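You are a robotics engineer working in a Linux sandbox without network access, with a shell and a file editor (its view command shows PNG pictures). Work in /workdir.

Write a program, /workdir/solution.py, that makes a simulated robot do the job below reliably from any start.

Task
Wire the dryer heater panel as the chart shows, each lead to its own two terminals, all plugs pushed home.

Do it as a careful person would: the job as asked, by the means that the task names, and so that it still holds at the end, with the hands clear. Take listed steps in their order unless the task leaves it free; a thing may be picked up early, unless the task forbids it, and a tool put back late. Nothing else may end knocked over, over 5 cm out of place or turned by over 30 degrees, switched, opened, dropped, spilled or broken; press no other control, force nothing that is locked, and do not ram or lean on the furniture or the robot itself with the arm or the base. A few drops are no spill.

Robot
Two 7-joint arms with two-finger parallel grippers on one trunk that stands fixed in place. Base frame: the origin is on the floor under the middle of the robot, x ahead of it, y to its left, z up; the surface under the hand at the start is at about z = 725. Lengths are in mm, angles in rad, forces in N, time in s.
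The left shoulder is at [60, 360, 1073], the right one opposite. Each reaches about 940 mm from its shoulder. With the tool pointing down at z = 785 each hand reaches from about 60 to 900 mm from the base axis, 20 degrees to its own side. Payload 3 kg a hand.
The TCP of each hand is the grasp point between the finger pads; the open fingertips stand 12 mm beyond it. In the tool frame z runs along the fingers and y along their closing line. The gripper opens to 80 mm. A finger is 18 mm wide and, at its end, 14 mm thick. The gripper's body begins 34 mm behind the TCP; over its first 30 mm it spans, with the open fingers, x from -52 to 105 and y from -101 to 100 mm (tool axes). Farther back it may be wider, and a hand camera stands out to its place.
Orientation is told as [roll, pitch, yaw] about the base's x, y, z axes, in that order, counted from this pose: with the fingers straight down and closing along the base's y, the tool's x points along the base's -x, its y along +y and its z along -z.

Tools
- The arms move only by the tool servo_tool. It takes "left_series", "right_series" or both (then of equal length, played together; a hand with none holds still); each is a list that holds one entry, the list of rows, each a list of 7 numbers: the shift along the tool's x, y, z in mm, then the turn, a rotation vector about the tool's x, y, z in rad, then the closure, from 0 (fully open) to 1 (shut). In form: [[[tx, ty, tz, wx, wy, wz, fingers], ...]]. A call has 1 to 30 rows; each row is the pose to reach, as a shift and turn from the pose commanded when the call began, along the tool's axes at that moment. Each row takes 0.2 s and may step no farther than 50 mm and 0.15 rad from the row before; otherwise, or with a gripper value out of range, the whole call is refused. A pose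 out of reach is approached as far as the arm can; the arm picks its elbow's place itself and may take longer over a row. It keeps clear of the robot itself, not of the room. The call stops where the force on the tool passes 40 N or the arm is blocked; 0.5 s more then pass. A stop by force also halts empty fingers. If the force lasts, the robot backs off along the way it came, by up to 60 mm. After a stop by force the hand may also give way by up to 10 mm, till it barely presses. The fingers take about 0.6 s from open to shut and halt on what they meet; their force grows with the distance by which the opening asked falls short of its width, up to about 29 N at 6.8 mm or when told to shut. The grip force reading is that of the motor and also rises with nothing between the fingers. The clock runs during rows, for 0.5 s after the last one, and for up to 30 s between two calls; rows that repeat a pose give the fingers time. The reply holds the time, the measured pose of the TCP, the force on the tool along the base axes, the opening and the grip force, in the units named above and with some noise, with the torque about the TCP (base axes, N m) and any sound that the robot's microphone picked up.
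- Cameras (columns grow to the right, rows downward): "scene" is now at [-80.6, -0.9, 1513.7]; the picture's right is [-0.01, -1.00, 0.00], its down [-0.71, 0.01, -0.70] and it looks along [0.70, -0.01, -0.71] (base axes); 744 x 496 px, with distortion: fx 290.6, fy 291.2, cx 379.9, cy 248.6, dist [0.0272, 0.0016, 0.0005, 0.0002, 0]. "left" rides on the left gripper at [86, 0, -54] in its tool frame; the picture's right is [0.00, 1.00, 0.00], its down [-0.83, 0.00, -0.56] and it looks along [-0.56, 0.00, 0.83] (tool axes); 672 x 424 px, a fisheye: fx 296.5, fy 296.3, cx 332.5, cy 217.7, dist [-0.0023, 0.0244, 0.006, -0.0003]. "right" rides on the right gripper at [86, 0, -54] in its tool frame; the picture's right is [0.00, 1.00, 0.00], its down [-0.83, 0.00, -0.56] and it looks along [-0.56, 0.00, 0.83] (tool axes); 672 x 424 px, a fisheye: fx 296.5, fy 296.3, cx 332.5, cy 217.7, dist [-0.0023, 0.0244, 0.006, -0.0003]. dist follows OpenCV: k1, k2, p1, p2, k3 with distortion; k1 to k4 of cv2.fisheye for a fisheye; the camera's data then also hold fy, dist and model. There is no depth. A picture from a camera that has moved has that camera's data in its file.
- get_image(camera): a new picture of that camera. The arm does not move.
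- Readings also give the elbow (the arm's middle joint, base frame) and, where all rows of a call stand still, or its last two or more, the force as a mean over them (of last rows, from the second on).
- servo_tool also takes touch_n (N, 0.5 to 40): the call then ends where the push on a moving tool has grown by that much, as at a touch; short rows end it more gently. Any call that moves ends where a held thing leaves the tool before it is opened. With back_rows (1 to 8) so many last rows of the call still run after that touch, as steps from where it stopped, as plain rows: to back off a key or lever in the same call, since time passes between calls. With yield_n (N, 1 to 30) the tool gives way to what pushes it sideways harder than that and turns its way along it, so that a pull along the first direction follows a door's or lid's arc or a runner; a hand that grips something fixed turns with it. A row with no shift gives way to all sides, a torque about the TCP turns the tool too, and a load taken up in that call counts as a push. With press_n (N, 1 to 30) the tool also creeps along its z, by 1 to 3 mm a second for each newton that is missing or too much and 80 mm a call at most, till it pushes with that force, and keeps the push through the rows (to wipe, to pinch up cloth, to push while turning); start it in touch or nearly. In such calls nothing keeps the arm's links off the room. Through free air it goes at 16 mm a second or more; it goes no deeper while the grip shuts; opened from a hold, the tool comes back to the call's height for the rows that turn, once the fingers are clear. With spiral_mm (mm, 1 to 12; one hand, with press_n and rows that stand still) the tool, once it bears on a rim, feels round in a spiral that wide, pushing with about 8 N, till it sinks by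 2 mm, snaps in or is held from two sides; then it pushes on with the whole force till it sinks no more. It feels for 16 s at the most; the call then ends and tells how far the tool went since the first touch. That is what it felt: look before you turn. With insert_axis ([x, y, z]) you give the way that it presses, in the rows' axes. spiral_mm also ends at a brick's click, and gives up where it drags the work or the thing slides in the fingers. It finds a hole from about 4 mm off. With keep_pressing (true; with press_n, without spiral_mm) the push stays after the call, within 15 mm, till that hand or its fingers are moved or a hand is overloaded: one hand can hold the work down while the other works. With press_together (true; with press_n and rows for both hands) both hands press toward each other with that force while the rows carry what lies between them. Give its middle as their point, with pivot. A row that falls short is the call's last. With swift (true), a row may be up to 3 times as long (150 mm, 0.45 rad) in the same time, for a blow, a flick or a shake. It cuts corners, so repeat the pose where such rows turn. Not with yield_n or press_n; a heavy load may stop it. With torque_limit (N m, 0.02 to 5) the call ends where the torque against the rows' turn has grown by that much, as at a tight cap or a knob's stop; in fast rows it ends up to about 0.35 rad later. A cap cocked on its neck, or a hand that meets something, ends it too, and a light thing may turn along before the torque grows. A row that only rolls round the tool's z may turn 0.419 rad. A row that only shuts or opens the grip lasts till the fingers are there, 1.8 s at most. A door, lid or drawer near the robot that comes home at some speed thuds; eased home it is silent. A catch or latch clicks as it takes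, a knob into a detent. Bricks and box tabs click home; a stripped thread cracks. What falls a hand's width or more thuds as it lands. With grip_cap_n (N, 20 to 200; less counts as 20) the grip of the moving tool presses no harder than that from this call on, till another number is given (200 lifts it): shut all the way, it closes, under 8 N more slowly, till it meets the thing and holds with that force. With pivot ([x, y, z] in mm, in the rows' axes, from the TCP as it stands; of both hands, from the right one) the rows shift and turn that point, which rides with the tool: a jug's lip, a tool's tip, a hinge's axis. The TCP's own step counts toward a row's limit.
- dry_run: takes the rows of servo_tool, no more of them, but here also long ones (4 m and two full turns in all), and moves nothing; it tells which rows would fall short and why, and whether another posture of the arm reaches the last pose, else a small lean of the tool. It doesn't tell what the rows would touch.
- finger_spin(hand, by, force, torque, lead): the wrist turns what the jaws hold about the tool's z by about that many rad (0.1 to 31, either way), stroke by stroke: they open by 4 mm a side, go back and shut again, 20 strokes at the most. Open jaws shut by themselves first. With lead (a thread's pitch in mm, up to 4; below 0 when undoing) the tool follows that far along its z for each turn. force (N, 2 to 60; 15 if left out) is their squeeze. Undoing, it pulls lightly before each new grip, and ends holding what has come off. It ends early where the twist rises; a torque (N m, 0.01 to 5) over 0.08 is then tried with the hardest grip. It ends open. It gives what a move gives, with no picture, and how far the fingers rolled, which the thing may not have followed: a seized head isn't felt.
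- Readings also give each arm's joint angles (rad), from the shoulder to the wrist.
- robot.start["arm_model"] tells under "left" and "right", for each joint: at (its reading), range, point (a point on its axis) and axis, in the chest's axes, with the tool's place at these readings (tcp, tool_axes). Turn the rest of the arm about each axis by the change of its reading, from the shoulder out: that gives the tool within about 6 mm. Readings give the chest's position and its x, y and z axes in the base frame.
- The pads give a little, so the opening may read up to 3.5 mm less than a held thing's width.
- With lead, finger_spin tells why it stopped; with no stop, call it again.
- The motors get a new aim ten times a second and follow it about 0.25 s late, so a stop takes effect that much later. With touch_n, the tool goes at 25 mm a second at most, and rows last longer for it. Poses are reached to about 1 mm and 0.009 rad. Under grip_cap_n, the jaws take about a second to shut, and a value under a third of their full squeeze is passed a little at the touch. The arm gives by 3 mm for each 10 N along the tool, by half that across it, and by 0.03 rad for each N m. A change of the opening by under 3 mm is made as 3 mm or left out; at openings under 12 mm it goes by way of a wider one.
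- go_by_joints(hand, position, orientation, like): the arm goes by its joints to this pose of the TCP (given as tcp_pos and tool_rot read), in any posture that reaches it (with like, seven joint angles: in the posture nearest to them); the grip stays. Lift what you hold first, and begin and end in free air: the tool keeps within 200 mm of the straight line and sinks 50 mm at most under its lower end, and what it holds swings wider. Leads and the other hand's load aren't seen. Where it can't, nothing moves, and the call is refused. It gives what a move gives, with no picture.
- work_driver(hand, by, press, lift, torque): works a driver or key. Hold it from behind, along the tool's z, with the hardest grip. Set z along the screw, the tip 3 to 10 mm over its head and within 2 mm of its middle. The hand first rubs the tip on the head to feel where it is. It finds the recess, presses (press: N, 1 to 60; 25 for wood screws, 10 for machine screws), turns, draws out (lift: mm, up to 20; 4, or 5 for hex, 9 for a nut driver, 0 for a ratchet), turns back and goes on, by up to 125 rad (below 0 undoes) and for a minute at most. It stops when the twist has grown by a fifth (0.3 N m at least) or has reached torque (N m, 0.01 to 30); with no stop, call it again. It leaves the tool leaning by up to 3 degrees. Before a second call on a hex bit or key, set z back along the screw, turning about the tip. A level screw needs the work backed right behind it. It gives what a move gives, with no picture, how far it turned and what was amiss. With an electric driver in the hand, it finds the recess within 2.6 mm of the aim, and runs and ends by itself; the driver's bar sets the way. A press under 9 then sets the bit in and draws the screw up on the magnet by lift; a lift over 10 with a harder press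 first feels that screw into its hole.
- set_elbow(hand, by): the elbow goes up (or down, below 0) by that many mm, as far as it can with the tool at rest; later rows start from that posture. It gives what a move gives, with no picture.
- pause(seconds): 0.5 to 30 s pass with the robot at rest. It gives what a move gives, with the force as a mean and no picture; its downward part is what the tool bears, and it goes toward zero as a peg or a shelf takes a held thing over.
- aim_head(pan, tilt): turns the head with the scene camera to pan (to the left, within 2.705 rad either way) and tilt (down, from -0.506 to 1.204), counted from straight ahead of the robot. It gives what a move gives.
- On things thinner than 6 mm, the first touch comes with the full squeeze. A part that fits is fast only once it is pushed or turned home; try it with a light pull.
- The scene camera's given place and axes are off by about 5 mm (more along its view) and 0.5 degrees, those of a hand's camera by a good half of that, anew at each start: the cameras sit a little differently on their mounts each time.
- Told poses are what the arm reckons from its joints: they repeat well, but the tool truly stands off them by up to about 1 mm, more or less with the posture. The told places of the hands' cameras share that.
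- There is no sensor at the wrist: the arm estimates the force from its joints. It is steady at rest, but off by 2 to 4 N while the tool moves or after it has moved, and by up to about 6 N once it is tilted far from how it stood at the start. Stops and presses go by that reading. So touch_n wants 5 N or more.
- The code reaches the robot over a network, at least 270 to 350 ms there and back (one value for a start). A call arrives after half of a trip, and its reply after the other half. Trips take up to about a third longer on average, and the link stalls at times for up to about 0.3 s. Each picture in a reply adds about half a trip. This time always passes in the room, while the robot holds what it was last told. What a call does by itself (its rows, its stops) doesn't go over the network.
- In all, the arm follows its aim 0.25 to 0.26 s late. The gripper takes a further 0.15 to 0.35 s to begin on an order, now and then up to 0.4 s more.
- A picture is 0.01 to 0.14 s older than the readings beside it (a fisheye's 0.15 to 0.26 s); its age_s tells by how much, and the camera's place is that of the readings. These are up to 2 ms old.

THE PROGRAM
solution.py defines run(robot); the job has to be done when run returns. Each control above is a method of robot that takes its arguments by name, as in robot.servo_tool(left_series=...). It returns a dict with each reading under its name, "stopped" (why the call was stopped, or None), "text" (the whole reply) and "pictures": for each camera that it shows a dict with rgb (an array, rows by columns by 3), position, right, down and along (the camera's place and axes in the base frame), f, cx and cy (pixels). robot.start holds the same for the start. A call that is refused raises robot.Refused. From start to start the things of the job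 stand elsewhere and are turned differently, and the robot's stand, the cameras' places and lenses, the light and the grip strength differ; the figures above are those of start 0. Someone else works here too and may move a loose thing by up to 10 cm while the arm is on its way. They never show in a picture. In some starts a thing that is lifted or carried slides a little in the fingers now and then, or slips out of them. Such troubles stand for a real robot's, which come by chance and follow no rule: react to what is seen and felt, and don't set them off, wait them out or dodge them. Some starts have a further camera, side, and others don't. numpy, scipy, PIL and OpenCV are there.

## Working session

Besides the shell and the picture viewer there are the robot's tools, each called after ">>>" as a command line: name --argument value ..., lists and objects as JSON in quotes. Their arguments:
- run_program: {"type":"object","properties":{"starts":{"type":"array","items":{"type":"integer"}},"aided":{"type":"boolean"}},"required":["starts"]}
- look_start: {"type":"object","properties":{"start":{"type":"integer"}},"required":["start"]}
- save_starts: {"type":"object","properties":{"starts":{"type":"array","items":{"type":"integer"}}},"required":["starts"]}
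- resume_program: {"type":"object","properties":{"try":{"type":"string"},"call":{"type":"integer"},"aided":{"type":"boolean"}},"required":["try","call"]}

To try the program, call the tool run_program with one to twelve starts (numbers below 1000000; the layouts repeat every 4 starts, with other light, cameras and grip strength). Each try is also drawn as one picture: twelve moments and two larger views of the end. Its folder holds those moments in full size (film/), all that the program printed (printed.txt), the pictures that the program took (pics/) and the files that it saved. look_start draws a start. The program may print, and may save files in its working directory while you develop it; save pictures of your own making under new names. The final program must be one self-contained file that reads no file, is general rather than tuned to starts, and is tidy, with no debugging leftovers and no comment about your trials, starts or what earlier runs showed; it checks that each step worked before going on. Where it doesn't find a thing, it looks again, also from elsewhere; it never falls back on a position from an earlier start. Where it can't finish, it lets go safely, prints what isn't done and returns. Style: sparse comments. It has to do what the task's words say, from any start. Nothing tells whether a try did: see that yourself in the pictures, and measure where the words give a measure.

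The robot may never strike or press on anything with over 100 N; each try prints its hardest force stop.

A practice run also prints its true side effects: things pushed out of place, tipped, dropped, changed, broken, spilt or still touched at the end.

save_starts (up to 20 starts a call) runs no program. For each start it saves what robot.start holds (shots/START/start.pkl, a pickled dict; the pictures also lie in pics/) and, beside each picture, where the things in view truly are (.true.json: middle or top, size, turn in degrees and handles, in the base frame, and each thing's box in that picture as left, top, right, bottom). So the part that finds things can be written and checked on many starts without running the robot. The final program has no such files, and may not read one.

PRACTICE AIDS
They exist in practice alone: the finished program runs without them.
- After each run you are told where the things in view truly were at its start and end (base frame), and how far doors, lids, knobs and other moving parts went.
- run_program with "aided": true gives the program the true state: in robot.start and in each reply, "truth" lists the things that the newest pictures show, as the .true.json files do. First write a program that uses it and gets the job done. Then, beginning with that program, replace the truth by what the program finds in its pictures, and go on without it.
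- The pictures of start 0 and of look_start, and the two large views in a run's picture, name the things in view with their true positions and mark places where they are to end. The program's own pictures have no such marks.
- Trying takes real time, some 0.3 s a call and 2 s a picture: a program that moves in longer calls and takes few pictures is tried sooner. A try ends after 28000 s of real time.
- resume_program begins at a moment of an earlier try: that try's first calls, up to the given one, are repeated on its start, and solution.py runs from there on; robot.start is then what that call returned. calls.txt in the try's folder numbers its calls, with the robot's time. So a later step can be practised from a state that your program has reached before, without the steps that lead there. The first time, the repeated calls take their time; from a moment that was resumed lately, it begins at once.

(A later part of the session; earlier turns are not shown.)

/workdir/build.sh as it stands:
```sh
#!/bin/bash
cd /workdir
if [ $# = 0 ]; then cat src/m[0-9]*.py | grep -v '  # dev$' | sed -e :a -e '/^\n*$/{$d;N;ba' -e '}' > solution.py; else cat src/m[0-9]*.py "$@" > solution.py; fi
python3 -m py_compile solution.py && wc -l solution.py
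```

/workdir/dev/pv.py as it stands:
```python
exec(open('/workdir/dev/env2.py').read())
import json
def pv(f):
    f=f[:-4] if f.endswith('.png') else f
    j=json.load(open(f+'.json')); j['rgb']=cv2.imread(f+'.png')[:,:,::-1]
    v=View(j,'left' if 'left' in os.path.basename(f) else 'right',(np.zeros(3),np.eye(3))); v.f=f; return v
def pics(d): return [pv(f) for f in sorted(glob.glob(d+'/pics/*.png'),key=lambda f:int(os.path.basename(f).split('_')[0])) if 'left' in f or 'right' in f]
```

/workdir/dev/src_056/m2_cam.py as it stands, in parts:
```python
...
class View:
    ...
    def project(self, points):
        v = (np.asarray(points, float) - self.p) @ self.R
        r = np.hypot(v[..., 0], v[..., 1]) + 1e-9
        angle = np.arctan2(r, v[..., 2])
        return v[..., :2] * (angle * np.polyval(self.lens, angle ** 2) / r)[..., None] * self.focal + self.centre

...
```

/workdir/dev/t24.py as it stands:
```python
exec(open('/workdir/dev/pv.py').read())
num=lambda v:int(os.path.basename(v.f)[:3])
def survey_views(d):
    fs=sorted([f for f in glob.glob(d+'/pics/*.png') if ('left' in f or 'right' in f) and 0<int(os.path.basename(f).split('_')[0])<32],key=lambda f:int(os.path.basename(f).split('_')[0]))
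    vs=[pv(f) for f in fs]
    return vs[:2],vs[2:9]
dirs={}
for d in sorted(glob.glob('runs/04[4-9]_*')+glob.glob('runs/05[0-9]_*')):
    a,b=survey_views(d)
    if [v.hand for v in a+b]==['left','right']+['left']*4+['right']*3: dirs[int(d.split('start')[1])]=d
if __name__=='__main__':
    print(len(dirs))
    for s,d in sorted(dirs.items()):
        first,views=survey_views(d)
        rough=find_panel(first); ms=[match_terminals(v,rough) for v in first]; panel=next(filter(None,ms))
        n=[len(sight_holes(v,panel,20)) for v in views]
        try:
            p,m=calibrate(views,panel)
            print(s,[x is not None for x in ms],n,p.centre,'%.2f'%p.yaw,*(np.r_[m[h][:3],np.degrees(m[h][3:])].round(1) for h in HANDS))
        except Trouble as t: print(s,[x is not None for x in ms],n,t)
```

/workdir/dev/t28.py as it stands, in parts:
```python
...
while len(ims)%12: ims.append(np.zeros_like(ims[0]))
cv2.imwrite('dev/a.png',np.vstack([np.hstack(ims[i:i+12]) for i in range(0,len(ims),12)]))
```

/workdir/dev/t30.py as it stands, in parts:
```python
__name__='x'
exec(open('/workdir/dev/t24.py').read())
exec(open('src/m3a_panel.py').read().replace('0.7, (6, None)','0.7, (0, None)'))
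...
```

```bash
cd /workdir; for s in 400 401 402 403 404 405 406 407 408 409 410 411; do echo -n "$s: "; grep PUSH runs/058_start$s/log.txt | grep -o 'probes [0-9]*' | cut -d' ' -f2 | tr '\n' ' '; echo; done; grep -B14 -A22 '^254 ' runs/058_start408/log.txt | cut -c1-150
cat > dev/t31.py <<'EOF'
__name__='x'
exec(open('/workdir/dev/t24.py').read())
import sys
tiles=[]
for d in sorted(glob.glob(sys.argv[1])):
    v=pics(d)[-2]
    c=v.project([740,190,775]).astype(int); im=cv2.copyMakeBorder(bgr(v),100,100,100,100,0)[c[1]+100-75:c[1]+100+75,c[0]+100-65:c[0]+100+65]
    im=cv2.resize(im,None,fx=2,fy=2,interpolation=cv2.INTER_CUBIC); cv2.putText(im,d[-3:],(3,18),0,0.6,(0,255,255),2); tiles.append(im)
while len(tiles)%6: tiles.append(np.zeros_like(tiles[0]))
cv2.imwrite('dev/a.png',np.vstack([np.hstack(tiles[i:i+6]) for i in range(0,len(tiles),6)]))
EOF
python3 dev/t31.py 'runs/058_*'
```

```text
400: 1 1 1 1 1 2 2 1 1 1 1 1 
401: 1 1 1 1 1 1 2 1 1 1 1 1 
402: 1 1 1 1 1 1 1 1 1 3 1 3 
403: 1 1 1 1 1 1 1 1 2 1 1 1 
404: 1 1 1 1 1 1 1 1 1 1 1 1 
405: 1 2 1 1 1 1 1 1 2 1 1 1 
406: 1 1 2 1 1 1 1 1 1 1 1 1 
407: 1 1 1 1 1 1 1 2 1 1 1 1 
408: 1 2 8 1 1 1 1 1 2 1 1 1 
409: 1 1 1 1 1 1 1 1 1 1 1 1 
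410: 1 1 2 1 1 1 2 1 1 1 1 1 
411: 1 1 1 1 1 1 1 1 1 1 1 1 
229 right [554.1  23.4 797.5] F[ 1.3 -0.7  0.1] reach_for<take<advance []
230 right [554.6  22.4 797.4] F[ 1.5 -0.8 -0.1] settle<reach_for<take []
233 right [554.5  22.4 797.9] F[ 1.7 -0.5 -0.1] fingers<take<advance<attempt<connect []
234 left [557.3 137.8 915.1] F[1.2 1.1 1.1] go_both<carry<level<advance []
235 left [562.7  84.2 839.9] F[0.6 2.  1.2] leave_to<advance<attempt<connect []
236 left [562.2  84.2 839.8] F[0.8 0.8 0.8] fingers<release<leave_to<advance<attempt []
237 left [560.5 119.8 855.8] F[ 0.2  0.7 -0.1] go_both<leave_to<advance<attempt []
238 right [567.3 -16.1 990. ] F[ 0.5 -0.2  0.7] raise_to_stage<advance<attempt []
239 right [ 566.7  -15.7 1070.8] F[ 0.6 -0.5  0.8] locate<take<advance []
240 left [493.7  90.8 864.7] F[-0.1  2.4  0. ] locate<take<advance []
242 right [567.3 -15.6 989.4] F[ 0.5 -1.2  2.3] locate<take<advance []
245 left [590.  122.4 864.4] F[-0.2  2.   1.7] locate<take<advance []
248 left [528.8 116.8 865.3] F[0.1 2.6 0.5] locate<take<advance []
252 left [535.2  89.5 801.8] F[-0.3  2.7  1.1] reach_for<take<advance []
254 left [539.1  48.5 802. ] F[0.5 1.5 0.5] reach_for<take<advance ['stopped in row 8 (left hand): the arm was blocked (arm near the other arm); the c
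255 left [539.3  48.8 801.9] F[0.6 1.7 0.2] fingers<release<take<advance<attempt []
256 left [533.9 108.4 802.1] F[-0.5  1.7  0.1] take<advance<attempt []
257 left [534.  108.3 802. ] F[-0.5  1.6  0.1] fingers<release<clear_hands<attempt<conn []
258 left [525.4 125.9 950.2] F[-0.8  2.3 -0.7] park<clear_hands<attempt []
259 left [520.2 380.  999.1] F[-0.9  2.3  0.2] park<clear_hands<attempt []
261 right [567.1 -15.6 989.6] F[ 1.  -0.1  2.5] raise_to_stage<advance<attempt []
263 right [ 567.2  -16.4 1069.8] F[-0.3  1.   0.4] locate<take<advance []
264 left [494.9  91.2 864.7] F[0.4 2.3 0.7] locate<take<advance []
266 right [567.3 -15.8 990.2] F[-0.2  0.4  2.4] locate<take<advance []
269 left [589.2 122.2 864.4] F[-0.8  1.7  0. ] locate<take<advance []
272 left [529.5 116.8 865. ] F[0.8 1.3 1.2] locate<take<advance []
276 left [531.7  90.4 802.1] F[1.  1.8 0.7] reach_for<take<advance []
278 left [536.3  30.7 801.8] F[0.4 2.1 0.5] reach_for<take<advance []
279 left [546.6  30.9 801.6] F[0.2 1.5 0.6] reach_for<take<advance []
280 left [547.   32.4 801.9] F[0.9 1.7 0.9] settle<reach_for<take []
281 left [547.8  31.1 801.6] F[0.6 1.3 1.5] settle<reach_for<take []
282 left [546.4  32.2 801.9] F[1.5 1.5 0.9] settle<reach_for<take []
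285 left [546.5  32.1 802. ] F[1.4 1.5 1.1] fingers<take<advance<attempt<connect []
286 left [560.4 109.1 915.6] F[ 0.3  1.1 -1. ] go_both<carry<level<plug_first []
287 left [722.9 125.4 881.5] F[0.4 1.7 0.7] go_both<carry<plug_first<advance []
288 right [789.    7.2 821.7] F[ 1.2 -0.9  1.9] sight<_s<push_in []
290 right [788.9   7.3 805.2] F[0.9 0.  2. ] sight<_s<push_in []
```

View /workdir/dev/a.png

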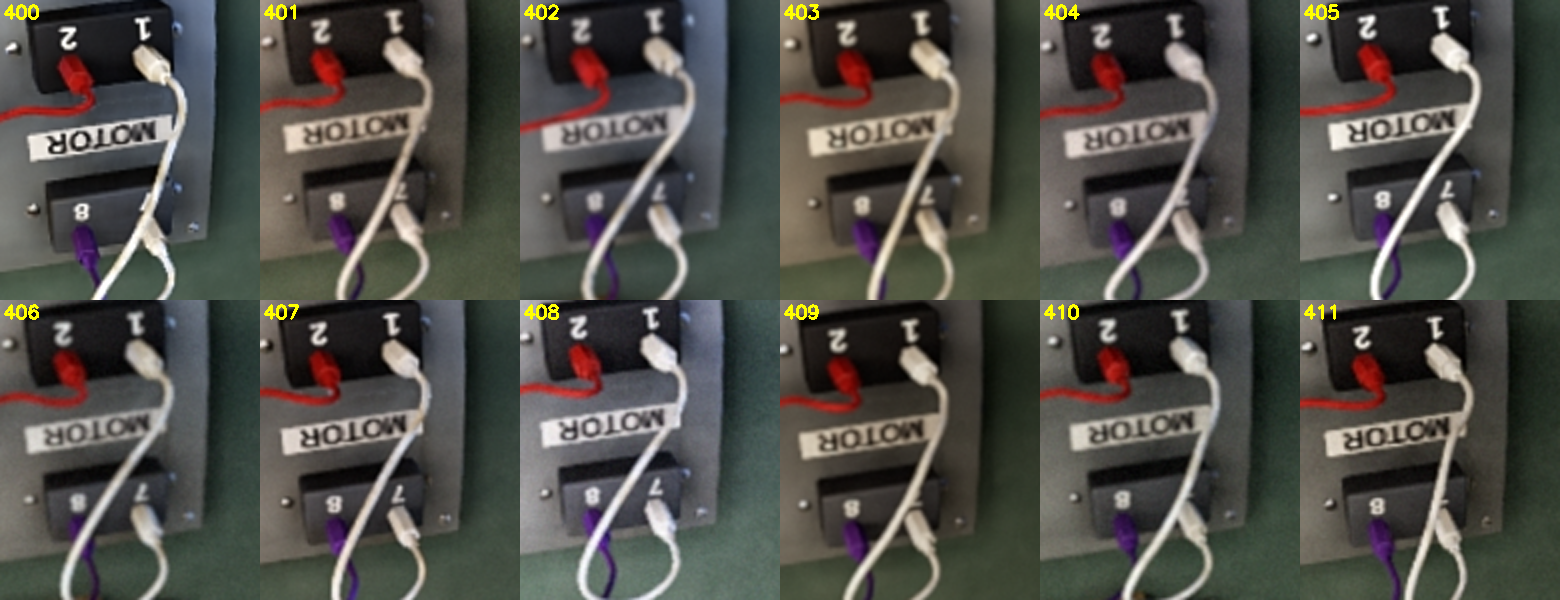

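```bash
cd /workdir; ./build.sh; md5sum solution.py; cp solution.py dev/final_059.py; awk 'length>120' solution.py | wc -l; grep -n -i -E '# dev|open\(|pickle|truth|debug|trial|start [0-9]|print\(' solution.py; python3 - <<'EOF'
import ast,re
src=open('/workdir/solution.py').read(); t=ast.parse(src)
names=[n.name for n in ast.walk(t) if isinstance(n,(ast.FunctionDef,ast.ClassDef))]
names+=[x.id for n in t.body if isinstance(n,ast.Assign) for tg in n.targets for x in ast.walk(tg) if isinstance(x,ast.Name)]
names+=[a.asname or a.name for n in t.body if isinstance(n,(ast.Import,ast.ImportFrom)) for a in n.names]
print('unused:',[n for n in set(names) if len(re.findall(r'\b'+n+r'\b',src))<2])
EOF
sed -n '/^def hole_scores/,/^def panel_shift/p' solution.py
```

```text
1433 solution.py
aa9450d3077bdc1fa704c48d6652b968  solution.py
0
1395:            print("Setback:", trouble)
1422:                print("Not done: no lead is wired.")
1429:        print(f"Not done: the {missing} lead." if missing else "All leads are plugged in as the chart shows.")
unused: []
def hole_scores(view, grid, pitch, pale):
    """How much each point of the grid looks like the middle of a terminal's hole.

    On a dark block the hole has a bright rim, and its inside may be dark or glare.
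    """
    reach = round(6.5 / pitch)
    r = np.hypot(*np.mgrid[-reach:reach + 1, -reach:reach + 1]).astype(np.float32) * pitch
    rim, inside = np.exp(-(r - 3.5) ** 2 / 0.9), np.clip(3.4 - r, 0, 1)
    shapes = [-inside] if pale else [rim + glare * inside for glare in (-1.2, -0.3, 0.4)]
    patch = np.pad(view.sample(grid).mean(-1).astype(np.float32), reach, "edge")
    return np.max([cv2.matchTemplate(patch, shape, cv2.TM_CCOEFF_NORMED) for shape in shapes], 0)


def match_terminals(view, rough):
    """The panel's place as this view has it, from its whole pattern of holes; None if that is not seen."""
    pitch, best = 0.7, (6.5, None)
    grid = level_grid(np.r_[rough.centre[:2], BLOCK_Z], rough.yaw, (130, 230), pitch)
    maps = [ndimage.maximum_filter(hole_scores(view, grid, pitch, pale) * view.sees(grid), 7) for pale in (0, 1)]
    middle, reach = np.array(grid.shape[:2]) // 2, 48
    for yaw, scale in itertools.product(np.arange(-9, 9.1, 0.5), np.arange(0.93, 1.071, 0.01)):
        spots = np.round(middle + (TERMINALS @ turn(UP * np.radians(yaw)).T)[:, :2] * scale / pitch).astype(int)
        score = sum(maps[i in PALE][r - reach:r + reach + 1, c - reach:c + reach + 1] ** 2
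                    for i, (r, c) in enumerate(spots))
        if score.max() > best[0]:
            at = np.round(middle + peak(cv2.blur(score, (5, 5))) - reach).astype(int)
            best = score.max(), Panel(view.p + (grid[tuple(at)] - view.p) / scale, rough.yaw + yaw)
    return best[1]


def sight_holes(view, panel, reach):
    """(terminal, pixel) of each hole that the view shows well, within `reach` of where it is expected."""
    pitch, scores = 0.25, {}
    for i, socket in enumerate(panel.sockets):
        sight = view.p - socket
        if view.sees(socket) and sight[2] > 0.4 * norm(sight) and norm(sight) ** 2 / sight[2] < 520:
            grid = level_grid(socket, 0, (reach + 7,) * 2, pitch)
            scores[i] = hole_scores(view, grid, pitch, i in PALE)[28:-28, 28:-28]
    if not scores:
        return []
    common = peak(sum(cv2.blur(ndimage.maximum_filter(s, 15), (7, 7)) ** 2 for s in scores.values()))
    found, cells = [], np.moveaxis(np.indices((round(2 * reach / pitch) + 1,) * 2), 0, -1)
    for i, score in scores.items():
        score = np.where(norm(cells - common) * pitch < 4.5, score, 0)
        at = peak(score)
        if score.max() > 0.6 and norm(at - common) * pitch < 4:
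            found.append((i, view.project(panel.sockets[i] + np.r_[at * pitch - reach, 0])))
    return found


def calibrate(views, panel):
    """Fit the panel's place and the true mounts of both cameras to the holes seen."""
    prior = np.tile([1 / 3, 1 / 3, 1 / 7, 150, 150, 150], 2)
    x = np.r_[panel.centre, panel.yaw, np.zeros(12 + 3 * len(views))]

    def apply(x):
        mounts = dict(zip(HANDS, x[4:16].reshape(2, 6)))
        for view in views:
            view.remount(mounts[view.hand])
        return Panel(x[:3], x[3]), mounts

    def errors(x):
        sockets, slack = apply(x)[0].sockets, x[16:].reshape(-1, 3)
        misses = [(view.project(sockets[i] + s) - pixel) / 0.4
                  for view, holes, s in zip(views, sightings, slack) for i, pixel in holes]
        return np.r_[np.ravel(misses), x[4:16] * prior, x[16:] / 0.4, (x[2] - BLOCK_Z) / 3]

    expected = [match_terminals(view, panel) for view in views]
    for reach, fewest in ((5, 6), (8, 6), (3, 12)):
        sightings = [sight_holes(view, place, reach) if place else [] for view, place in zip(views, expected)]
        if any(sum(len(s) for v, s in zip(views, sightings) if v.hand == h) < fewest for h in HANDS):
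            raise Trouble("too few terminals seen")
        x = optimize.least_squares(errors, x, loss="soft_l1", f_scale=2.0, x_scale="jac").x
        expected = [apply(x)[0]] * len(views)
    return apply(x)


def panel_shift(views, panel, near):
```

>>> run_program --starts '[500,501,502,503,504,505,506,507,508,509,510,511]'

```text
start 500: the program ran to its end; ended at 1690 s after 859 calls; force stops 0; side effects: none; picture: runs/059_start500/film.png
truly, at the start (base frame, mm): red lead middle [766.0, -244.0, 728.0]; red plug middle [640.0, -283.0, 730.0], turned -173.0 degrees; red plug middle [882.0, -177.0, 730.0], turned -150.0 degrees; orange lead middle [742.0, 393.0, 728.0]; orange plug middle [609.0, 413.0, 730.0], turned 178.0 degrees; orange plug middle [875.0, 374.0, 730.0], turned 164.0 degrees; yellow lead middle [787.0, 302.0, 728.0]; yellow plug middle [652.0, 296.0, 730.0], turned -171.0 degrees; yellow plug middle [921.0, 309.0, 730.0], turned 176.0 degrees; blue lead middle [694.0, 272.0, 728.0]; blue plug middle [559.0, 267.0, 730.0], turned -170.0 degrees; blue plug middle [828.0, 278.0, 730.0], turned 177.0 degrees; purple lead middle [790.0, -241.0, 729.0]; purple plug middle [658.0, -212.0, 730.0], turned 160.0 degrees; purple plug middle [923.0, -261.0, 730.0], turned -174.0 degrees; white lead middle [792.0, -363.0, 728.0]
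truly, at the end (base frame, mm): red lead middle [707.0, 89.0, 791.0]; red plug middle [690.0, 161.0, 772.0], turned 57.0 degrees; red plug middle [691.0, 49.0, 773.0], turned 154.0 degrees; orange lead middle [754.0, -30.0, 824.0]; orange plug middle [690.0, 11.0, 772.0], turned 1.0 degrees; orange plug middle [790.0, -101.0, 772.0], turned -57.0 degrees; yellow lead middle [747.0, -108.0, 820.0]; yellow plug middle [690.0, -139.0, 772.0], turned 40.0 degrees; yellow plug middle [790.0, -139.0, 772.0], turned -118.0 degrees; blue lead middle [741.0, -35.0, 819.0]; blue plug middle [690.0, -101.0, 772.0], turned -65.0 degrees; blue plug middle [790.0, 11.0, 772.0], turned -107.0 degrees; purple lead middle [791.0, 97.0, 841.0]; purple plug middle [790.0, 49.0, 772.0], turned 74.0 degrees; purple plug middle [790.0, 161.0, 772.0], turned 62.0 degrees; white lead middle [745.0, 176.0, 831.0]
All leads are plugged in as the chart shows.

start 501: the program ran to its end; ended at 1677 s after 833 calls; force stops 0; side effects: none; picture: runs/059_start501/film.png
truly, at the start (base frame, mm): red lead middle [771.0, -229.0, 729.0]; red plug middle [646.0, -280.0, 730.0], turned -166.0 degrees; red plug middle [895.0, -177.0, 730.0], turned -156.0 degrees; orange lead middle [770.0, 429.0, 728.0]; orange plug middle [636.0, 444.0, 730.0], turned -180.0 degrees; orange plug middle [904.0, 416.0, 730.0], turned 167.0 degrees; yellow lead middle [689.0, 289.0, 728.0]; yellow plug middle [554.0, 296.0, 730.0], turned -177.0 degrees; yellow plug middle [823.0, 283.0, 730.0], turned 170.0 degrees; blue lead middle [754.0, 327.0, 728.0]; blue plug middle [619.0, 333.0, 730.0], turned -175.0 degrees; blue plug middle [889.0, 323.0, 730.0], turned 172.0 degrees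; purple lead middle [765.0, -235.0, 728.0]; purple plug middle [632.0, -218.0, 730.0], turned -171.0 degrees; purple plug middle [898.0, -251.0, 730.0], turned 172.0 degrees; white lead middle [678.0, -359.0, 728.0]
truly, at the end (base frame, mm): red lead middle [702.0, 88.0, 790.0]; red plug middle [690.0, 161.0, 772.0], turned 34.0 degrees; red plug middle [691.0, 49.0, 773.0], turned 151.0 degrees; orange lead middle [750.0, -28.0, 825.0]; orange plug middle [690.0, 11.0, 772.0], turned 20.0 degrees; orange plug middle [790.0, -101.0, 772.0], turned -68.0 degrees; yellow lead middle [743.0, -110.0, 823.0]; yellow plug middle [690.0, -139.0, 772.0], turned 0.0 degrees; yellow plug middle [790.0, -139.0, 772.0], turned -88.0 degrees; blue lead middle [743.0, -38.0, 824.0]; blue plug middle [690.0, -101.0, 772.0], turned -67.0 degrees; blue plug middle [790.0, 10.0, 772.0], turned -109.0 degrees; purple lead middle [789.0, 99.0, 841.0]; purple plug middle [790.0, 49.0, 772.0], turned 81.0 degrees; purple plug middle [790.0, 161.0, 772.0], turned 60.0 degrees; white lead middle [744.0, 174.0, 827.0]
All leads are plugged in as the chart shows.

start 502: the program ran to its end; ended at 1576 s after 804 calls; force stops 0; side effects: none; picture: runs/059_start502/film.png
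truly, at the start (base frame, mm): red lead middle [756.0, -323.0, 729.0]; red plug middle [631.0, -273.0, 730.0], turned 160.0 degrees; red plug middle [883.0, -367.0, 730.0], turned 164.0 degrees; orange lead middle [797.0, 425.0, 728.0]; orange plug middle [662.0, 429.0, 730.0], turned -175.0 degrees; orange plug middle [932.0, 421.0, 730.0], turned 171.0 degrees; yellow lead middle [703.0, 267.0, 728.0]; yellow plug middle [570.0, 246.0, 730.0], turned -165.0 degrees; yellow plug middle [836.0, 289.0, 730.0], turned -178.0 degrees; blue lead middle [772.0, 308.0, 728.0]; blue plug middle [638.0, 325.0, 730.0], turned -180.0 degrees; blue plug middle [906.0, 292.0, 730.0], turned 167.0 degrees; purple lead middle [679.0, -211.0, 728.0]; purple plug middle [548.0, -180.0, 730.0], turned 173.0 degrees; purple plug middle [811.0, -241.0, 730.0], turned 160.0 degrees; white lead middle [773.0, -304.0, 728.0]
truly, at the end (base frame, mm): red lead middle [707.0, 87.0, 797.0]; red plug middle [690.0, 161.0, 772.0], turned 57.0 degrees; red plug middle [691.0, 49.0, 773.0], turned 153.0 degrees; orange lead middle [750.0, -28.0, 827.0]; orange plug middle [690.0, 11.0, 772.0], turned 12.0 degrees; orange plug middle [790.0, -101.0, 773.0], turned -71.0 degrees; yellow lead middle [744.0, -111.0, 828.0]; yellow plug middle [690.0, -139.0, 772.0], turned 28.0 degrees; yellow plug middle [790.0, -139.0, 772.0], turned -90.0 degrees; blue lead middle [742.0, -44.0, 828.0]; blue plug middle [690.0, -101.0, 772.0], turned -38.0 degrees; blue plug middle [790.0, 11.0, 772.0], turned -100.0 degrees; purple lead middle [793.0, 97.0, 841.0]; purple plug middle [790.0, 49.0, 772.0], turned 79.0 degrees; purple plug middle [790.0, 161.0, 772.0], turned 74.0 degrees; white lead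 middle [749.0, 173.0, 829.0]
All leads are plugged in as the chart shows.

start 503: the program ran to its end; ended at 1596 s after 799 calls; force stops 0; side effects: none; picture: runs/059_start503/film.png
truly, at the start (base frame, mm): red lead middle [679.0, -275.0, 728.0]; red plug middle [545.0, -266.0, 730.0], turned -177.0 degrees; red plug middle [814.0, -281.0, 730.0], turned 172.0 degrees; orange lead middle [766.0, 412.0, 728.0]; orange plug middle [635.0, 443.0, 730.0], turned 173.0 degrees; orange plug middle [898.0, 383.0, 730.0], turned 160.0 degrees; yellow lead middle [751.0, 272.0, 728.0]; yellow plug middle [620.0, 303.0, 730.0], turned 173.0 degrees; yellow plug middle [882.0, 241.0, 730.0], turned 159.0 degrees; blue lead middle [695.0, 376.0, 728.0]; blue plug middle [572.0, 431.0, 730.0], turned 164.0 degrees; blue plug middle [819.0, 323.0, 730.0], turned 151.0 degrees; purple lead middle [735.0, -226.0, 728.0]; purple plug middle [601.0, -219.0, 730.0], turned -176.0 degrees; purple plug middle [870.0, -232.0, 730.0], turned 170.0 degrees; white lead middle [707.0, -358.0, 728.0]
truly, at the end (base frame, mm): red lead middle [706.0, 87.0, 797.0]; red plug middle [690.0, 161.0, 772.0], turned 59.0 degrees; red plug middle [690.0, 49.0, 772.0], turned 150.0 degrees; orange lead middle [749.0, -29.0, 826.0]; orange plug middle [690.0, 11.0, 772.0], turned 24.0 degrees; orange plug middle [790.0, -101.0, 772.0], turned -67.0 degrees; yellow lead middle [744.0, -111.0, 826.0]; yellow plug middle [690.0, -139.0, 772.0], turned 2.0 degrees; yellow plug middle [790.0, -139.0, 772.0], turned -87.0 degrees; blue lead middle [743.0, -48.0, 825.0]; blue plug middle [690.0, -101.0, 772.0], turned -66.0 degrees; blue plug middle [790.0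, 11.0, 772.0], turned -100.0 degrees; purple lead middle [796.0, 99.0, 841.0]; purple plug middle [790.0, 49.0, 772.0], turned 77.0 degrees; purple plug middle [790.0, 161.0, 772.0], turned 79.0 degrees; white lead middle [748.0, 173.0, 830.0]
All leads are plugged in as the chart shows.

start 504: the program ran to its end; ended at 1626 s after 805 calls; force stops 0; side effects: none; picture: runs/059_start504/film.png
truly, at the start (base frame, mm): red lead middle [766.0, -244.0, 728.0]; red plug middle [640.0, -283.0, 730.0], turned -173.0 degrees; red plug middle [882.0, -177.0, 730.0], turned -150.0 degrees; orange lead middle [742.0, 393.0, 728.0]; orange plug middle [609.0, 413.0, 730.0], turned 178.0 degrees; orange plug middle [875.0, 374.0, 730.0], turned 164.0 degrees; yellow lead middle [787.0, 302.0, 728.0]; yellow plug middle [652.0, 296.0, 730.0], turned -171.0 degrees; yellow plug middle [921.0, 309.0, 730.0], turned 176.0 degrees; blue lead middle [694.0, 272.0, 728.0]; blue plug middle [559.0, 267.0, 730.0], turned -170.0 degrees; blue plug middle [828.0, 278.0, 730.0], turned 177.0 degrees; purple lead middle [790.0, -241.0, 729.0]; purple plug middle [658.0, -212.0, 730.0], turned 160.0 degrees; purple plug middle [923.0, -261.0, 730.0], turned -174.0 degrees; white lead middle [792.0, -363.0, 728.0]
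truly, at the end (base frame, mm): red lead middle [703.0, 86.0, 793.0]; red plug middle [690.0, 161.0, 772.0], turned 36.0 degrees; red plug middle [691.0, 49.0, 773.0], turned 152.0 degrees; orange lead middle [750.0, -28.0, 826.0]; orange plug middle [690.0, 11.0, 772.0], turned 25.0 degrees; orange plug middle [790.0, -101.0, 773.0], turned -72.0 degrees; yellow lead middle [743.0, -111.0, 828.0]; yellow plug middle [690.0, -139.0, 772.0], turned 18.0 degrees; yellow plug middle [790.0, -139.0, 772.0], turned -91.0 degrees; blue lead middle [742.0, -44.0, 826.0]; blue plug middle [690.0, -101.0, 772.0], turned -69.0 degrees; blue plug middle [790.0, 11.0, 772.0], turned -98.0 degrees; purple lead middle [790.0, 97.0, 841.0]; purple plug middle [790.0, 49.0, 772.0], turned 74.0 degrees; purple plug middle [790.0, 160.0, 773.0], turned 64.0 degrees; white lead middle [744.0, 176.0, 833.0]
All leads are plugged in as the chart shows.

start 505: the program ran to its end; ended at 1669 s after 822 calls; force stops 0; side effects: none; picture: runs/059_start505/film.png
truly, at the start (base frame, mm): red lead middle [771.0, -229.0, 729.0]; red plug middle [646.0, -280.0, 730.0], turned -166.0 degrees; red plug middle [895.0, -177.0, 730.0], turned -156.0 degrees; orange lead middle [770.0, 430.0, 728.0]; orange plug middle [636.0, 444.0, 730.0], turned -180.0 degrees; orange plug middle [904.0, 416.0, 730.0], turned 167.0 degrees; yellow lead middle [689.0, 289.0, 728.0]; yellow plug middle [554.0, 296.0, 730.0], turned -177.0 degrees; yellow plug middle [823.0, 283.0, 730.0], turned 170.0 degrees; blue lead middle [754.0, 328.0, 728.0]; blue plug middle [619.0, 333.0, 730.0], turned -175.0 degrees; blue plug middle [888.0, 324.0, 730.0], turned 172.0 degrees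; purple lead middle [765.0, -235.0, 728.0]; purple plug middle [632.0, -218.0, 730.0], turned -171.0 degrees; purple plug middle [898.0, -251.0, 730.0], turned 172.0 degrees; white lead middle [678.0, -359.0, 728.0]
truly, at the end (base frame, mm): red lead middle [705.0, 86.0, 797.0]; red plug middle [690.0, 161.0, 772.0], turned 38.0 degrees; red plug middle [691.0, 49.0, 773.0], turned 154.0 degrees; orange lead middle [754.0, -29.0, 823.0]; orange plug middle [690.0, 11.0, 772.0], turned 42.0 degrees; orange plug middle [790.0, -102.0, 772.0], turned -70.0 degrees; yellow lead middle [747.0, -105.0, 820.0]; yellow plug middle [690.0, -139.0, 772.0], turned 22.0 degrees; yellow plug middle [790.0, -138.0, 773.0], turned -87.0 degrees; blue lead middle [741.0, -33.0, 821.0]; blue plug middle [690.0, -101.0, 772.0], turned -44.0 degrees; blue plug middle [790.0, 11.0, 772.0], turned -101.0 degrees; purple lead middle [793.0, 98.0, 841.0]; purple plug middle [790.0, 49.0, 772.0], turned 78.0 degrees; purple plug middle [790.0, 161.0, 772.0], turned 76.0 degrees; white lead middle [750.0, 173.0, 828.0]
All leads are plugged in as the chart shows.

start 506: the program ran to its end; ended at 1628 s after 793 calls; force stops 0; side effects: none; picture: runs/059_start506/film.png
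truly, at the start (base frame, mm): red lead middle [756.0, -323.0, 729.0]; red plug middle [631.0, -273.0, 730.0], turned 160.0 degrees; red plug middle [883.0, -367.0, 730.0], turned 164.0 degrees; orange lead middle [797.0, 425.0, 728.0]; orange plug middle [662.0, 429.0, 730.0], turned -175.0 degrees; orange plug middle [932.0, 421.0, 730.0], turned 171.0 degrees; yellow lead middle [703.0, 267.0, 728.0]; yellow plug middle [570.0, 246.0, 730.0], turned -165.0 degrees; yellow plug middle [836.0, 288.0, 730.0], turned -178.0 degrees; blue lead middle [772.0, 308.0, 728.0]; blue plug middle [638.0, 325.0, 730.0], turned -180.0 degrees; blue plug middle [906.0, 292.0, 730.0], turned 167.0 degrees; purple lead middle [679.0, -211.0, 728.0]; purple plug middle [548.0, -180.0, 730.0], turned 173.0 degrees; purple plug middle [811.0, -241.0, 730.0], turned 160.0 degrees; white lead middle [773.0, -304.0, 728.0]
truly, at the end (base frame, mm): red lead middle [704.0, 87.0, 792.0]; red plug middle [690.0, 161.0, 772.0], turned 42.0 degrees; red plug middle [690.0, 49.0, 772.0], turned 154.0 degrees; orange lead middle [749.0, -29.0, 826.0]; orange plug middle [689.0, 10.0, 773.0], turned 28.0 degrees; orange plug middle [790.0, -101.0, 772.0], turned -70.0 degrees; yellow lead middle [747.0, -106.0, 821.0]; yellow plug middle [690.0, -139.0, 772.0], turned 19.0 degrees; yellow plug middle [790.0, -139.0, 772.0], turned -89.0 degrees; blue lead middle [742.0, -41.0, 827.0]; blue plug middle [690.0, -101.0, 772.0], turned -52.0 degrees; blue plug middle [790.0, 11.0, 772.0], turned -99.0 degrees; purple lead middle [794.0, 98.0, 841.0]; purple plug middle [790.0, 49.0, 772.0], turned 72.0 degrees; purple plug middle [790.0, 161.0, 772.0], turned 74.0 degrees; white lead middle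 [749.0, 172.0, 826.0]
All leads are plugged in as the chart shows.

start 507: the program ran to its end; ended at 1663 s after 801 calls; force stops 0; side effects: none; picture: runs/059_start507/film.png
truly, at the start (base frame, mm): red lead middle [679.0, -275.0, 728.0]; red plug middle [545.0, -266.0, 730.0], turned -177.0 degrees; red plug middle [814.0, -281.0, 730.0], turned 172.0 degrees; orange lead middle [766.0, 412.0, 728.0]; orange plug middle [635.0, 443.0, 730.0], turned 173.0 degrees; orange plug middle [898.0, 383.0, 730.0], turned 160.0 degrees; yellow lead middle [751.0, 272.0, 728.0]; yellow plug middle [620.0, 303.0, 730.0], turned 173.0 degrees; yellow plug middle [882.0, 241.0, 730.0], turned 159.0 degrees; blue lead middle [695.0, 376.0, 728.0]; blue plug middle [572.0, 431.0, 730.0], turned 164.0 degrees; blue plug middle [819.0, 323.0, 730.0], turned 151.0 degrees; purple lead middle [735.0, -226.0, 728.0]; purple plug middle [601.0, -219.0, 730.0], turned -176.0 degrees; purple plug middle [870.0, -232.0, 730.0], turned 170.0 degrees; white lead middle [707.0, -358.0, 728.0]
truly, at the end (base frame, mm): red lead middle [704.0, 85.0, 795.0]; red plug middle [690.0, 161.0, 772.0], turned 40.0 degrees; red plug middle [690.0, 49.0, 772.0], turned 150.0 degrees; orange lead middle [749.0, -30.0, 826.0]; orange plug middle [690.0, 11.0, 772.0], turned 3.0 degrees; orange plug middle [790.0, -101.0, 772.0], turned -70.0 degrees; yellow lead middle [742.0, -109.0, 822.0]; yellow plug middle [690.0, -139.0, 772.0], turned 26.0 degrees; yellow plug middle [790.0, -140.0, 772.0], turned -81.0 degrees; blue lead middle [742.0, -39.0, 826.0]; blue plug middle [690.0, -101.0, 772.0], turned -37.0 degrees; blue plug middle [790.0, 11.0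, 772.0], turned -106.0 degrees; purple lead middle [791.0, 98.0, 842.0]; purple plug middle [790.0, 49.0, 772.0], turned 71.0 degrees; purple plug middle [790.0, 160.0, 772.0], turned 62.0 degrees; white lead middle [746.0, 174.0, 829.0]
All leads are plugged in as the chart shows.

start 508: the program ran to its end; ended at 1612 s after 833 calls; force stops 0; side effects: none; picture: runs/059_start508/film.png
truly, at the start (base frame, mm): red lead middle [766.0, -244.0, 728.0]; red plug middle [640.0, -283.0, 730.0], turned -173.0 degrees; red plug middle [882.0, -177.0, 730.0], turned -150.0 degrees; orange lead middle [742.0, 393.0, 728.0]; orange plug middle [609.0, 413.0, 730.0], turned 178.0 degrees; orange plug middle [875.0, 374.0, 730.0], turned 164.0 degrees; yellow lead middle [787.0, 302.0, 728.0]; yellow plug middle [652.0, 296.0, 730.0], turned -171.0 degrees; yellow plug middle [921.0, 309.0, 730.0], turned 176.0 degrees; blue lead middle [694.0, 272.0, 728.0]; blue plug middle [559.0, 267.0, 730.0], turned -170.0 degrees; blue plug middle [828.0, 278.0, 730.0], turned 177.0 degrees; purple lead middle [790.0, -241.0, 729.0]; purple plug middle [658.0, -212.0, 730.0], turned 160.0 degrees; purple plug middle [923.0, -261.0, 730.0], turned -174.0 degrees; white lead middle [792.0, -363.0, 728.0]
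truly, at the end (base frame, mm): red lead middle [703.0, 87.0, 792.0]; red plug middle [690.0, 161.0, 772.0], turned 42.0 degrees; red plug middle [690.0, 49.0, 772.0], turned 152.0 degrees; orange lead middle [754.0, -28.0, 826.0]; orange plug middle [690.0, 11.0, 772.0], turned 24.0 degrees; orange plug middle [790.0, -101.0, 772.0], turned -73.0 degrees; yellow lead middle [745.0, -106.0, 821.0]; yellow plug middle [690.0, -139.0, 772.0], turned 36.0 degrees; yellow plug middle [790.0, -139.0, 772.0], turned -89.0 degrees; blue lead middle [744.0, -36.0, 822.0]; blue plug middle [690.0, -101.0, 772.0], turned -38.0 degrees; blue plug middle [790.0, 11.0, 773.0], turned -130.0 degrees; purple lead middle [793.0, 98.0, 841.0]; purple plug middle [790.0, 49.0, 772.0], turned 77.0 degrees; purple plug middle [790.0, 161.0, 772.0], turned 73.0 degrees; white lead middle [749.0, 175.0, 832.0]
All leads are plugged in as the chart shows.

start 509: the program ran to its end; ended at 1885 s after 917 calls; force stops 1, the hardest at 40 N; side effects: none; picture: runs/059_start509/film.png
truly, at the start (base frame, mm): red lead middle [771.0, -229.0, 729.0]; red plug middle [646.0, -280.0, 730.0], turned -166.0 degrees; red plug middle [895.0, -177.0, 730.0], turned -156.0 degrees; orange lead middle [770.0, 430.0, 728.0]; orange plug middle [636.0, 444.0, 730.0], turned -180.0 degrees; orange plug middle [904.0, 416.0, 730.0], turned 167.0 degrees; yellow lead middle [689.0, 289.0, 728.0]; yellow plug middle [554.0, 296.0, 730.0], turned -177.0 degrees; yellow plug middle [823.0, 283.0, 730.0], turned 170.0 degrees; blue lead middle [754.0, 328.0, 728.0]; blue plug middle [619.0, 333.0, 730.0], turned -175.0 degrees; blue plug middle [888.0, 324.0, 730.0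], turned 172.0 degrees; purple lead middle [765.0, -235.0, 728.0]; purple plug middle [632.0, -218.0, 730.0], turned -171.0 degrees; purple plug middle [898.0, -251.0, 730.0], turned 172.0 degrees; white lead middle [678.0, -359.0, 728.0]
truly, at the end (base frame, mm): red lead middle [705.0, 87.0, 793.0]; red plug middle [690.0, 161.0, 772.0], turned 53.0 degrees; red plug middle [690.0, 49.0, 772.0], turned 153.0 degrees; orange lead middle [756.0, -27.0, 819.0]; orange plug middle [690.0, 11.0, 772.0], turned 25.0 degrees; orange plug middle [790.0, -101.0, 772.0], turned -70.0 degrees; yellow lead middle [741.0, -112.0, 826.0]; yellow plug middle [690.0, -139.0, 772.0], turned 27.0 degrees; yellow plug middle [790.0, -139.0, 772.0], turned -91.0 degrees; blue lead middle [742.0, -61.0, 823.0]; blue plug middle [690.0, -101.0, 772.0], turned -71.0 degrees; blue plug middle [790.0, 11.0, 772.0], turned -101.0 degrees; purple lead middle [815.0, 98.0, 805.0]; purple plug middle [790.0, 162.0, 775.0], turned 101.0 degrees; purple plug middle [790.0, 49.0, 772.0], turned 130.0 degrees; white lead middle [759.0, 176.0, 790.0]
All leads are plugged in as the chart shows.

start 510: the program ran to its end; ended at 1685 s after 844 calls; force stops 0; side effects: none; picture: runs/059_start510/film.png
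truly, at the start (base frame, mm): red lead middle [756.0, -323.0, 729.0]; red plug middle [631.0, -273.0, 730.0], turned 160.0 degrees; red plug middle [883.0, -367.0, 730.0], turned 164.0 degrees; orange lead middle [797.0, 425.0, 728.0]; orange plug middle [662.0, 429.0, 730.0], turned -175.0 degrees; orange plug middle [932.0, 421.0, 730.0], turned 171.0 degrees; yellow lead middle [703.0, 267.0, 728.0]; yellow plug middle [570.0, 246.0, 730.0], turned -165.0 degrees; yellow plug middle [836.0, 289.0, 730.0], turned -178.0 degrees; blue lead middle [772.0, 308.0, 728.0]; blue plug middle [638.0, 325.0, 730.0], turned -180.0 degrees; blue plug middle [906.0, 292.0, 730.0], turned 167.0 degrees; purple lead middle [679.0, -211.0, 728.0]; purple plug middle [548.0, -180.0, 730.0], turned 173.0 degrees; purple plug middle [811.0, -241.0, 730.0], turned 160.0 degrees; white lead middle [773.0, -304.0, 728.0]
truly, at the end (base frame, mm): red lead middle [703.0, 87.0, 791.0]; red plug middle [690.0, 161.0, 773.0], turned 59.0 degrees; red plug middle [690.0, 49.0, 772.0], turned 151.0 degrees; orange lead middle [754.0, -29.0, 825.0]; orange plug middle [690.0, 11.0, 772.0], turned 28.0 degrees; orange plug middle [790.0, -101.0, 772.0], turned -61.0 degrees; yellow lead middle [745.0, -108.0, 822.0]; yellow plug middle [690.0, -139.0, 772.0], turned 21.0 degrees; yellow plug middle [790.0, -139.0, 772.0], turned -89.0 degrees; blue lead middle [741.0, -34.0, 825.0]; blue plug middle [690.0, -101.0, 772.0], turned -11.0 degrees; blue plug middle [790.0, 11.0, 772.0], turned -108.0 degrees; purple lead middle [788.0, 100.0, 841.0]; purple plug middle [790.0, 49.0, 772.0], turned 77.0 degrees; purple plug middle [790.0, 161.0, 772.0], turned 62.0 degrees; white lead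 middle [748.0, 179.0, 833.0]
All leads are plugged in as the chart shows.

start 511: the program ran to its end; ended at 1607 s after 788 calls; force stops 0; side effects: none; picture: runs/059_start511/film.png
truly, at the start (base frame, mm): red lead middle [679.0, -275.0, 728.0]; red plug middle [545.0, -266.0, 730.0], turned -177.0 degrees; red plug middle [814.0, -281.0, 730.0], turned 172.0 degrees; orange lead middle [766.0, 412.0, 728.0]; orange plug middle [635.0, 443.0, 730.0], turned 173.0 degrees; orange plug middle [898.0, 383.0, 730.0], turned 160.0 degrees; yellow lead middle [751.0, 272.0, 728.0]; yellow plug middle [620.0, 303.0, 730.0], turned 173.0 degrees; yellow plug middle [882.0, 241.0, 730.0], turned 159.0 degrees; blue lead middle [695.0, 376.0, 728.0]; blue plug middle [572.0, 431.0, 730.0], turned 164.0 degrees; blue plug middle [819.0, 323.0, 730.0], turned 151.0 degrees; purple lead middle [735.0, -226.0, 728.0]; purple plug middle [601.0, -219.0, 730.0], turned -176.0 degrees; purple plug middle [870.0, -232.0, 730.0], turned 170.0 degrees; white lead middle [707.0, -358.0, 728.0]
truly, at the end (base frame, mm): red lead middle [700.0, 85.0, 796.0]; red plug middle [690.0, 161.0, 772.0], turned 29.0 degrees; red plug middle [690.0, 49.0, 772.0], turned 150.0 degrees; orange lead middle [748.0, -31.0, 829.0]; orange plug middle [690.0, 10.0, 772.0], turned 2.0 degrees; orange plug middle [790.0, -101.0, 772.0], turned -69.0 degrees; yellow lead middle [741.0, -110.0, 824.0]; yellow plug middle [689.0, -140.0, 773.0], turned 34.0 degrees; yellow plug middle [790.0, -139.0, 772.0], turned -100.0 degrees; blue lead middle [741.0, -42.0, 829.0]; blue plug middle [690.0, -101.0, 772.0], turned -41.0 degrees; blue plug middle [790.0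, 11.0, 772.0], turned -101.0 degrees; purple lead middle [790.0, 99.0, 841.0]; purple plug middle [790.0, 49.0, 772.0], turned 72.0 degrees; purple plug middle [790.0, 161.0, 772.0], turned 61.0 degrees; white lead middle [743.0, 179.0, 835.0]
All leads are plugged in as the chart shows.
```

```bash
cd /workdir; ls runs/059_start509/pics/*.png | xargs -n1 basename | sed 's/.png//; s/_left/L/; s/_right/R/' | sort -n | tr '\n' ' '; ls runs/059_start509/film; grep -v -E 'servo_tool$|get_image$|pause$|go_by_joints$|set_elbow$' runs/059_start509/calls.txt | head; sed -n 60,140p src/m5_plan.py
```

```text
000L 000R 000_scene 000_side 005L 009R 013L 015L 018L 020L 024R 027R 029R 034L 036L 043L 048R 051R 063R 078L 082L 085L 089L 090R 097R 108R 112R 115R 118R 119L 128L 135R 137R 163L 165L 195L 201R 206L 211R 214R 226L 230L 233L 236L 237R 247R 250R 260R 263R 266R 270R 271L 279L 286L 288L 313R 315R 346L 351R 356L 359L 371R 374R 377R 380R 381L 389L 398L 402L 405L 408L 409R 416R 423R 425R 449L 451L 476L 481R 486L 490R 493R 505L 508L 511L 514L 515R 525R 534R 537R 540R 543R 544L 553L 558R 560R 582L 584L 611L 616R 621L 624L 636R 639R 642R 645R 646L 651L 660L 664L 667L 670L 671R 680R 685R 687R 709L 711L 736L 741R 746L 749L 760R 763R 766R 769R 770L 776L 785L 788L 791L 794L 795R 803R 810R 812R 833L 835L 862L 867R 881R 884R 887R 890R 891L 897L 903L 908L 910L 944R 946R 974L 979R 00_0s.png
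01_59s.png
02_99s.png
03_171s.png
04_289s.png
05_449s.png
06_619s.png
07_865s.png
08_1066s.png
09_1318s.png
10_1551s.png
11_1885s.png
        """Cost of the gripper coming near a seated plug."""
        room = clearance(pose, self.sockets[terminal] + np.outer([4, 14, 24, 33], UP), gap) - [6, 6, 6, 2]
        return 5 * shortfall(room, 6).sum() + 0.2 * shortfall(room, 20).sum()

    def hazard(self, pose, colours, gap=20):
        """Cost of bumping these leads, or of getting the camera under their cords."""
        cost, back = 0, unit(pose[1][:, 0] * [1, 1, 0])
        for colour in colours:
            cords = self.cords[colour]
            behind, aside, above = np.moveaxis((cords - pose[0]) @ np.c_[back, np.cross(UP, back), UP], -1, 0)
            cost += 20 * ((behind > 45) & (behind < 150) & (np.abs(aside) < 32) & (above > -10)).any(1).mean()
            cost += 0.02 * shortfall(clearance(pose, cords.reshape(-1, 3), gap), 15).sum()
            cost += sum(self.bump(pose, terminal, gap) for terminal in self.wiring[colour])
        return cost

    def stance(self, hand, terminal, done, second=False):
        """Cost and yaw of the best way for a hand to stand over a terminal."""
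        key = hand, terminal
        costs = self.ease[key] + sum(self.hazards[key][c] for c in done) + second * self.as_second[key]
        return costs.min(), SIDE[hand] * float(self.YAWS[costs.argmin()])

    def ways(self, colour, done):
        """(cost, first hand, its terminal and yaw, the other's yaw), best first."""
        found, pair = [], self.wiring[colour]
        for first, (a, b) in itertools.product(HANDS, (pair, pair[::-1])):
            (cost, yaw), (more, later) = self.stance(first, a, done), self.stance(OTHER[first], b, done, True)
            crossed = SIDE[first] * (self.sockets[b] - self.sockets[a])[1] > 30
            found.append((cost + more + 1.5 * crossed, first, a, yaw, later))
        return sorted(found)

    def order(self, done):
        """The remaining leads, in the order that is least in its own way."""
        @functools.cache
        def rest(done):
            options = [(0, ())] * (len(done) == len(self.wiring))
            for colour in set(self.wiring) - done:
                cost, later = rest(done | {colour})
                options.append((cost + self.ways(colour, done)[0][0], (colour, *later)))
            return min(options)
        return rest(frozenset(done))[1]

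    def arms_apart(self, poses):
        links = {hand: self.arms[hand].links(*poses[hand]) for hand in HANDS}
        return min(hands_apart(*poses.values()), norm(links["left"][:, None] - links["right"]).min() - 150,
                   *(clearance(poses[hand], links[OTHER[hand]]).min() - 70 for hand in HANDS))

    def waiting(self, first, terminal, yaw, later, done):
        """Cost and pose of the best place for the second hand to wait in while the first plug goes in."""
        socket, second, side = self.sockets[terminal], OTHER[first], SIDE[first]
        over, options = [holding(socket + UP * h, yaw) for h in (-PIN, 40)], []
        for way, facing in itertools.product(range(-30, 61, 15), range(20, 101, 20)):
            toward = heading(-side * (90 + way))
            pose = holding(socket + toward * 130 + UP * 90, side * facing)
            cost = 20 * shortfall(min(hands_apart(o, pose) for o in over), 70) + self.hazard(pose, done)
            cost += 0.3 * max(0, -toward @ heading(yaw)) + 0.3 * (1 + toward @ heading(side * facing))
            options.append((cost + abs(side * facing - later) / 300, pose))
        options = [(cost + 20 * shortfall(self.arms_apart({first: over[0], second: pose}), 70)
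                    + self.arms[second].strain(*pose), pose) for cost, pose in sorted(options, key=price)[:8]]
        return min(options, key=price)

    def route(self, colour, done):
        """The hand that goes first, its terminal and yaw, and the pose that the other waits in."""
        best = (np.inf, None)
        for cost, first, a, yaw, later in self.ways(colour, done):
            if cost < best[0]:
                more, pose = self.waiting(first, a, yaw, later, done)
                best = min(best, (cost + more, (first, a, yaw, pose)), key=price)
        if best[1] is None:
            raise Trouble(f"the {colour} lead's terminals are out of reach")
        return best[1]
```

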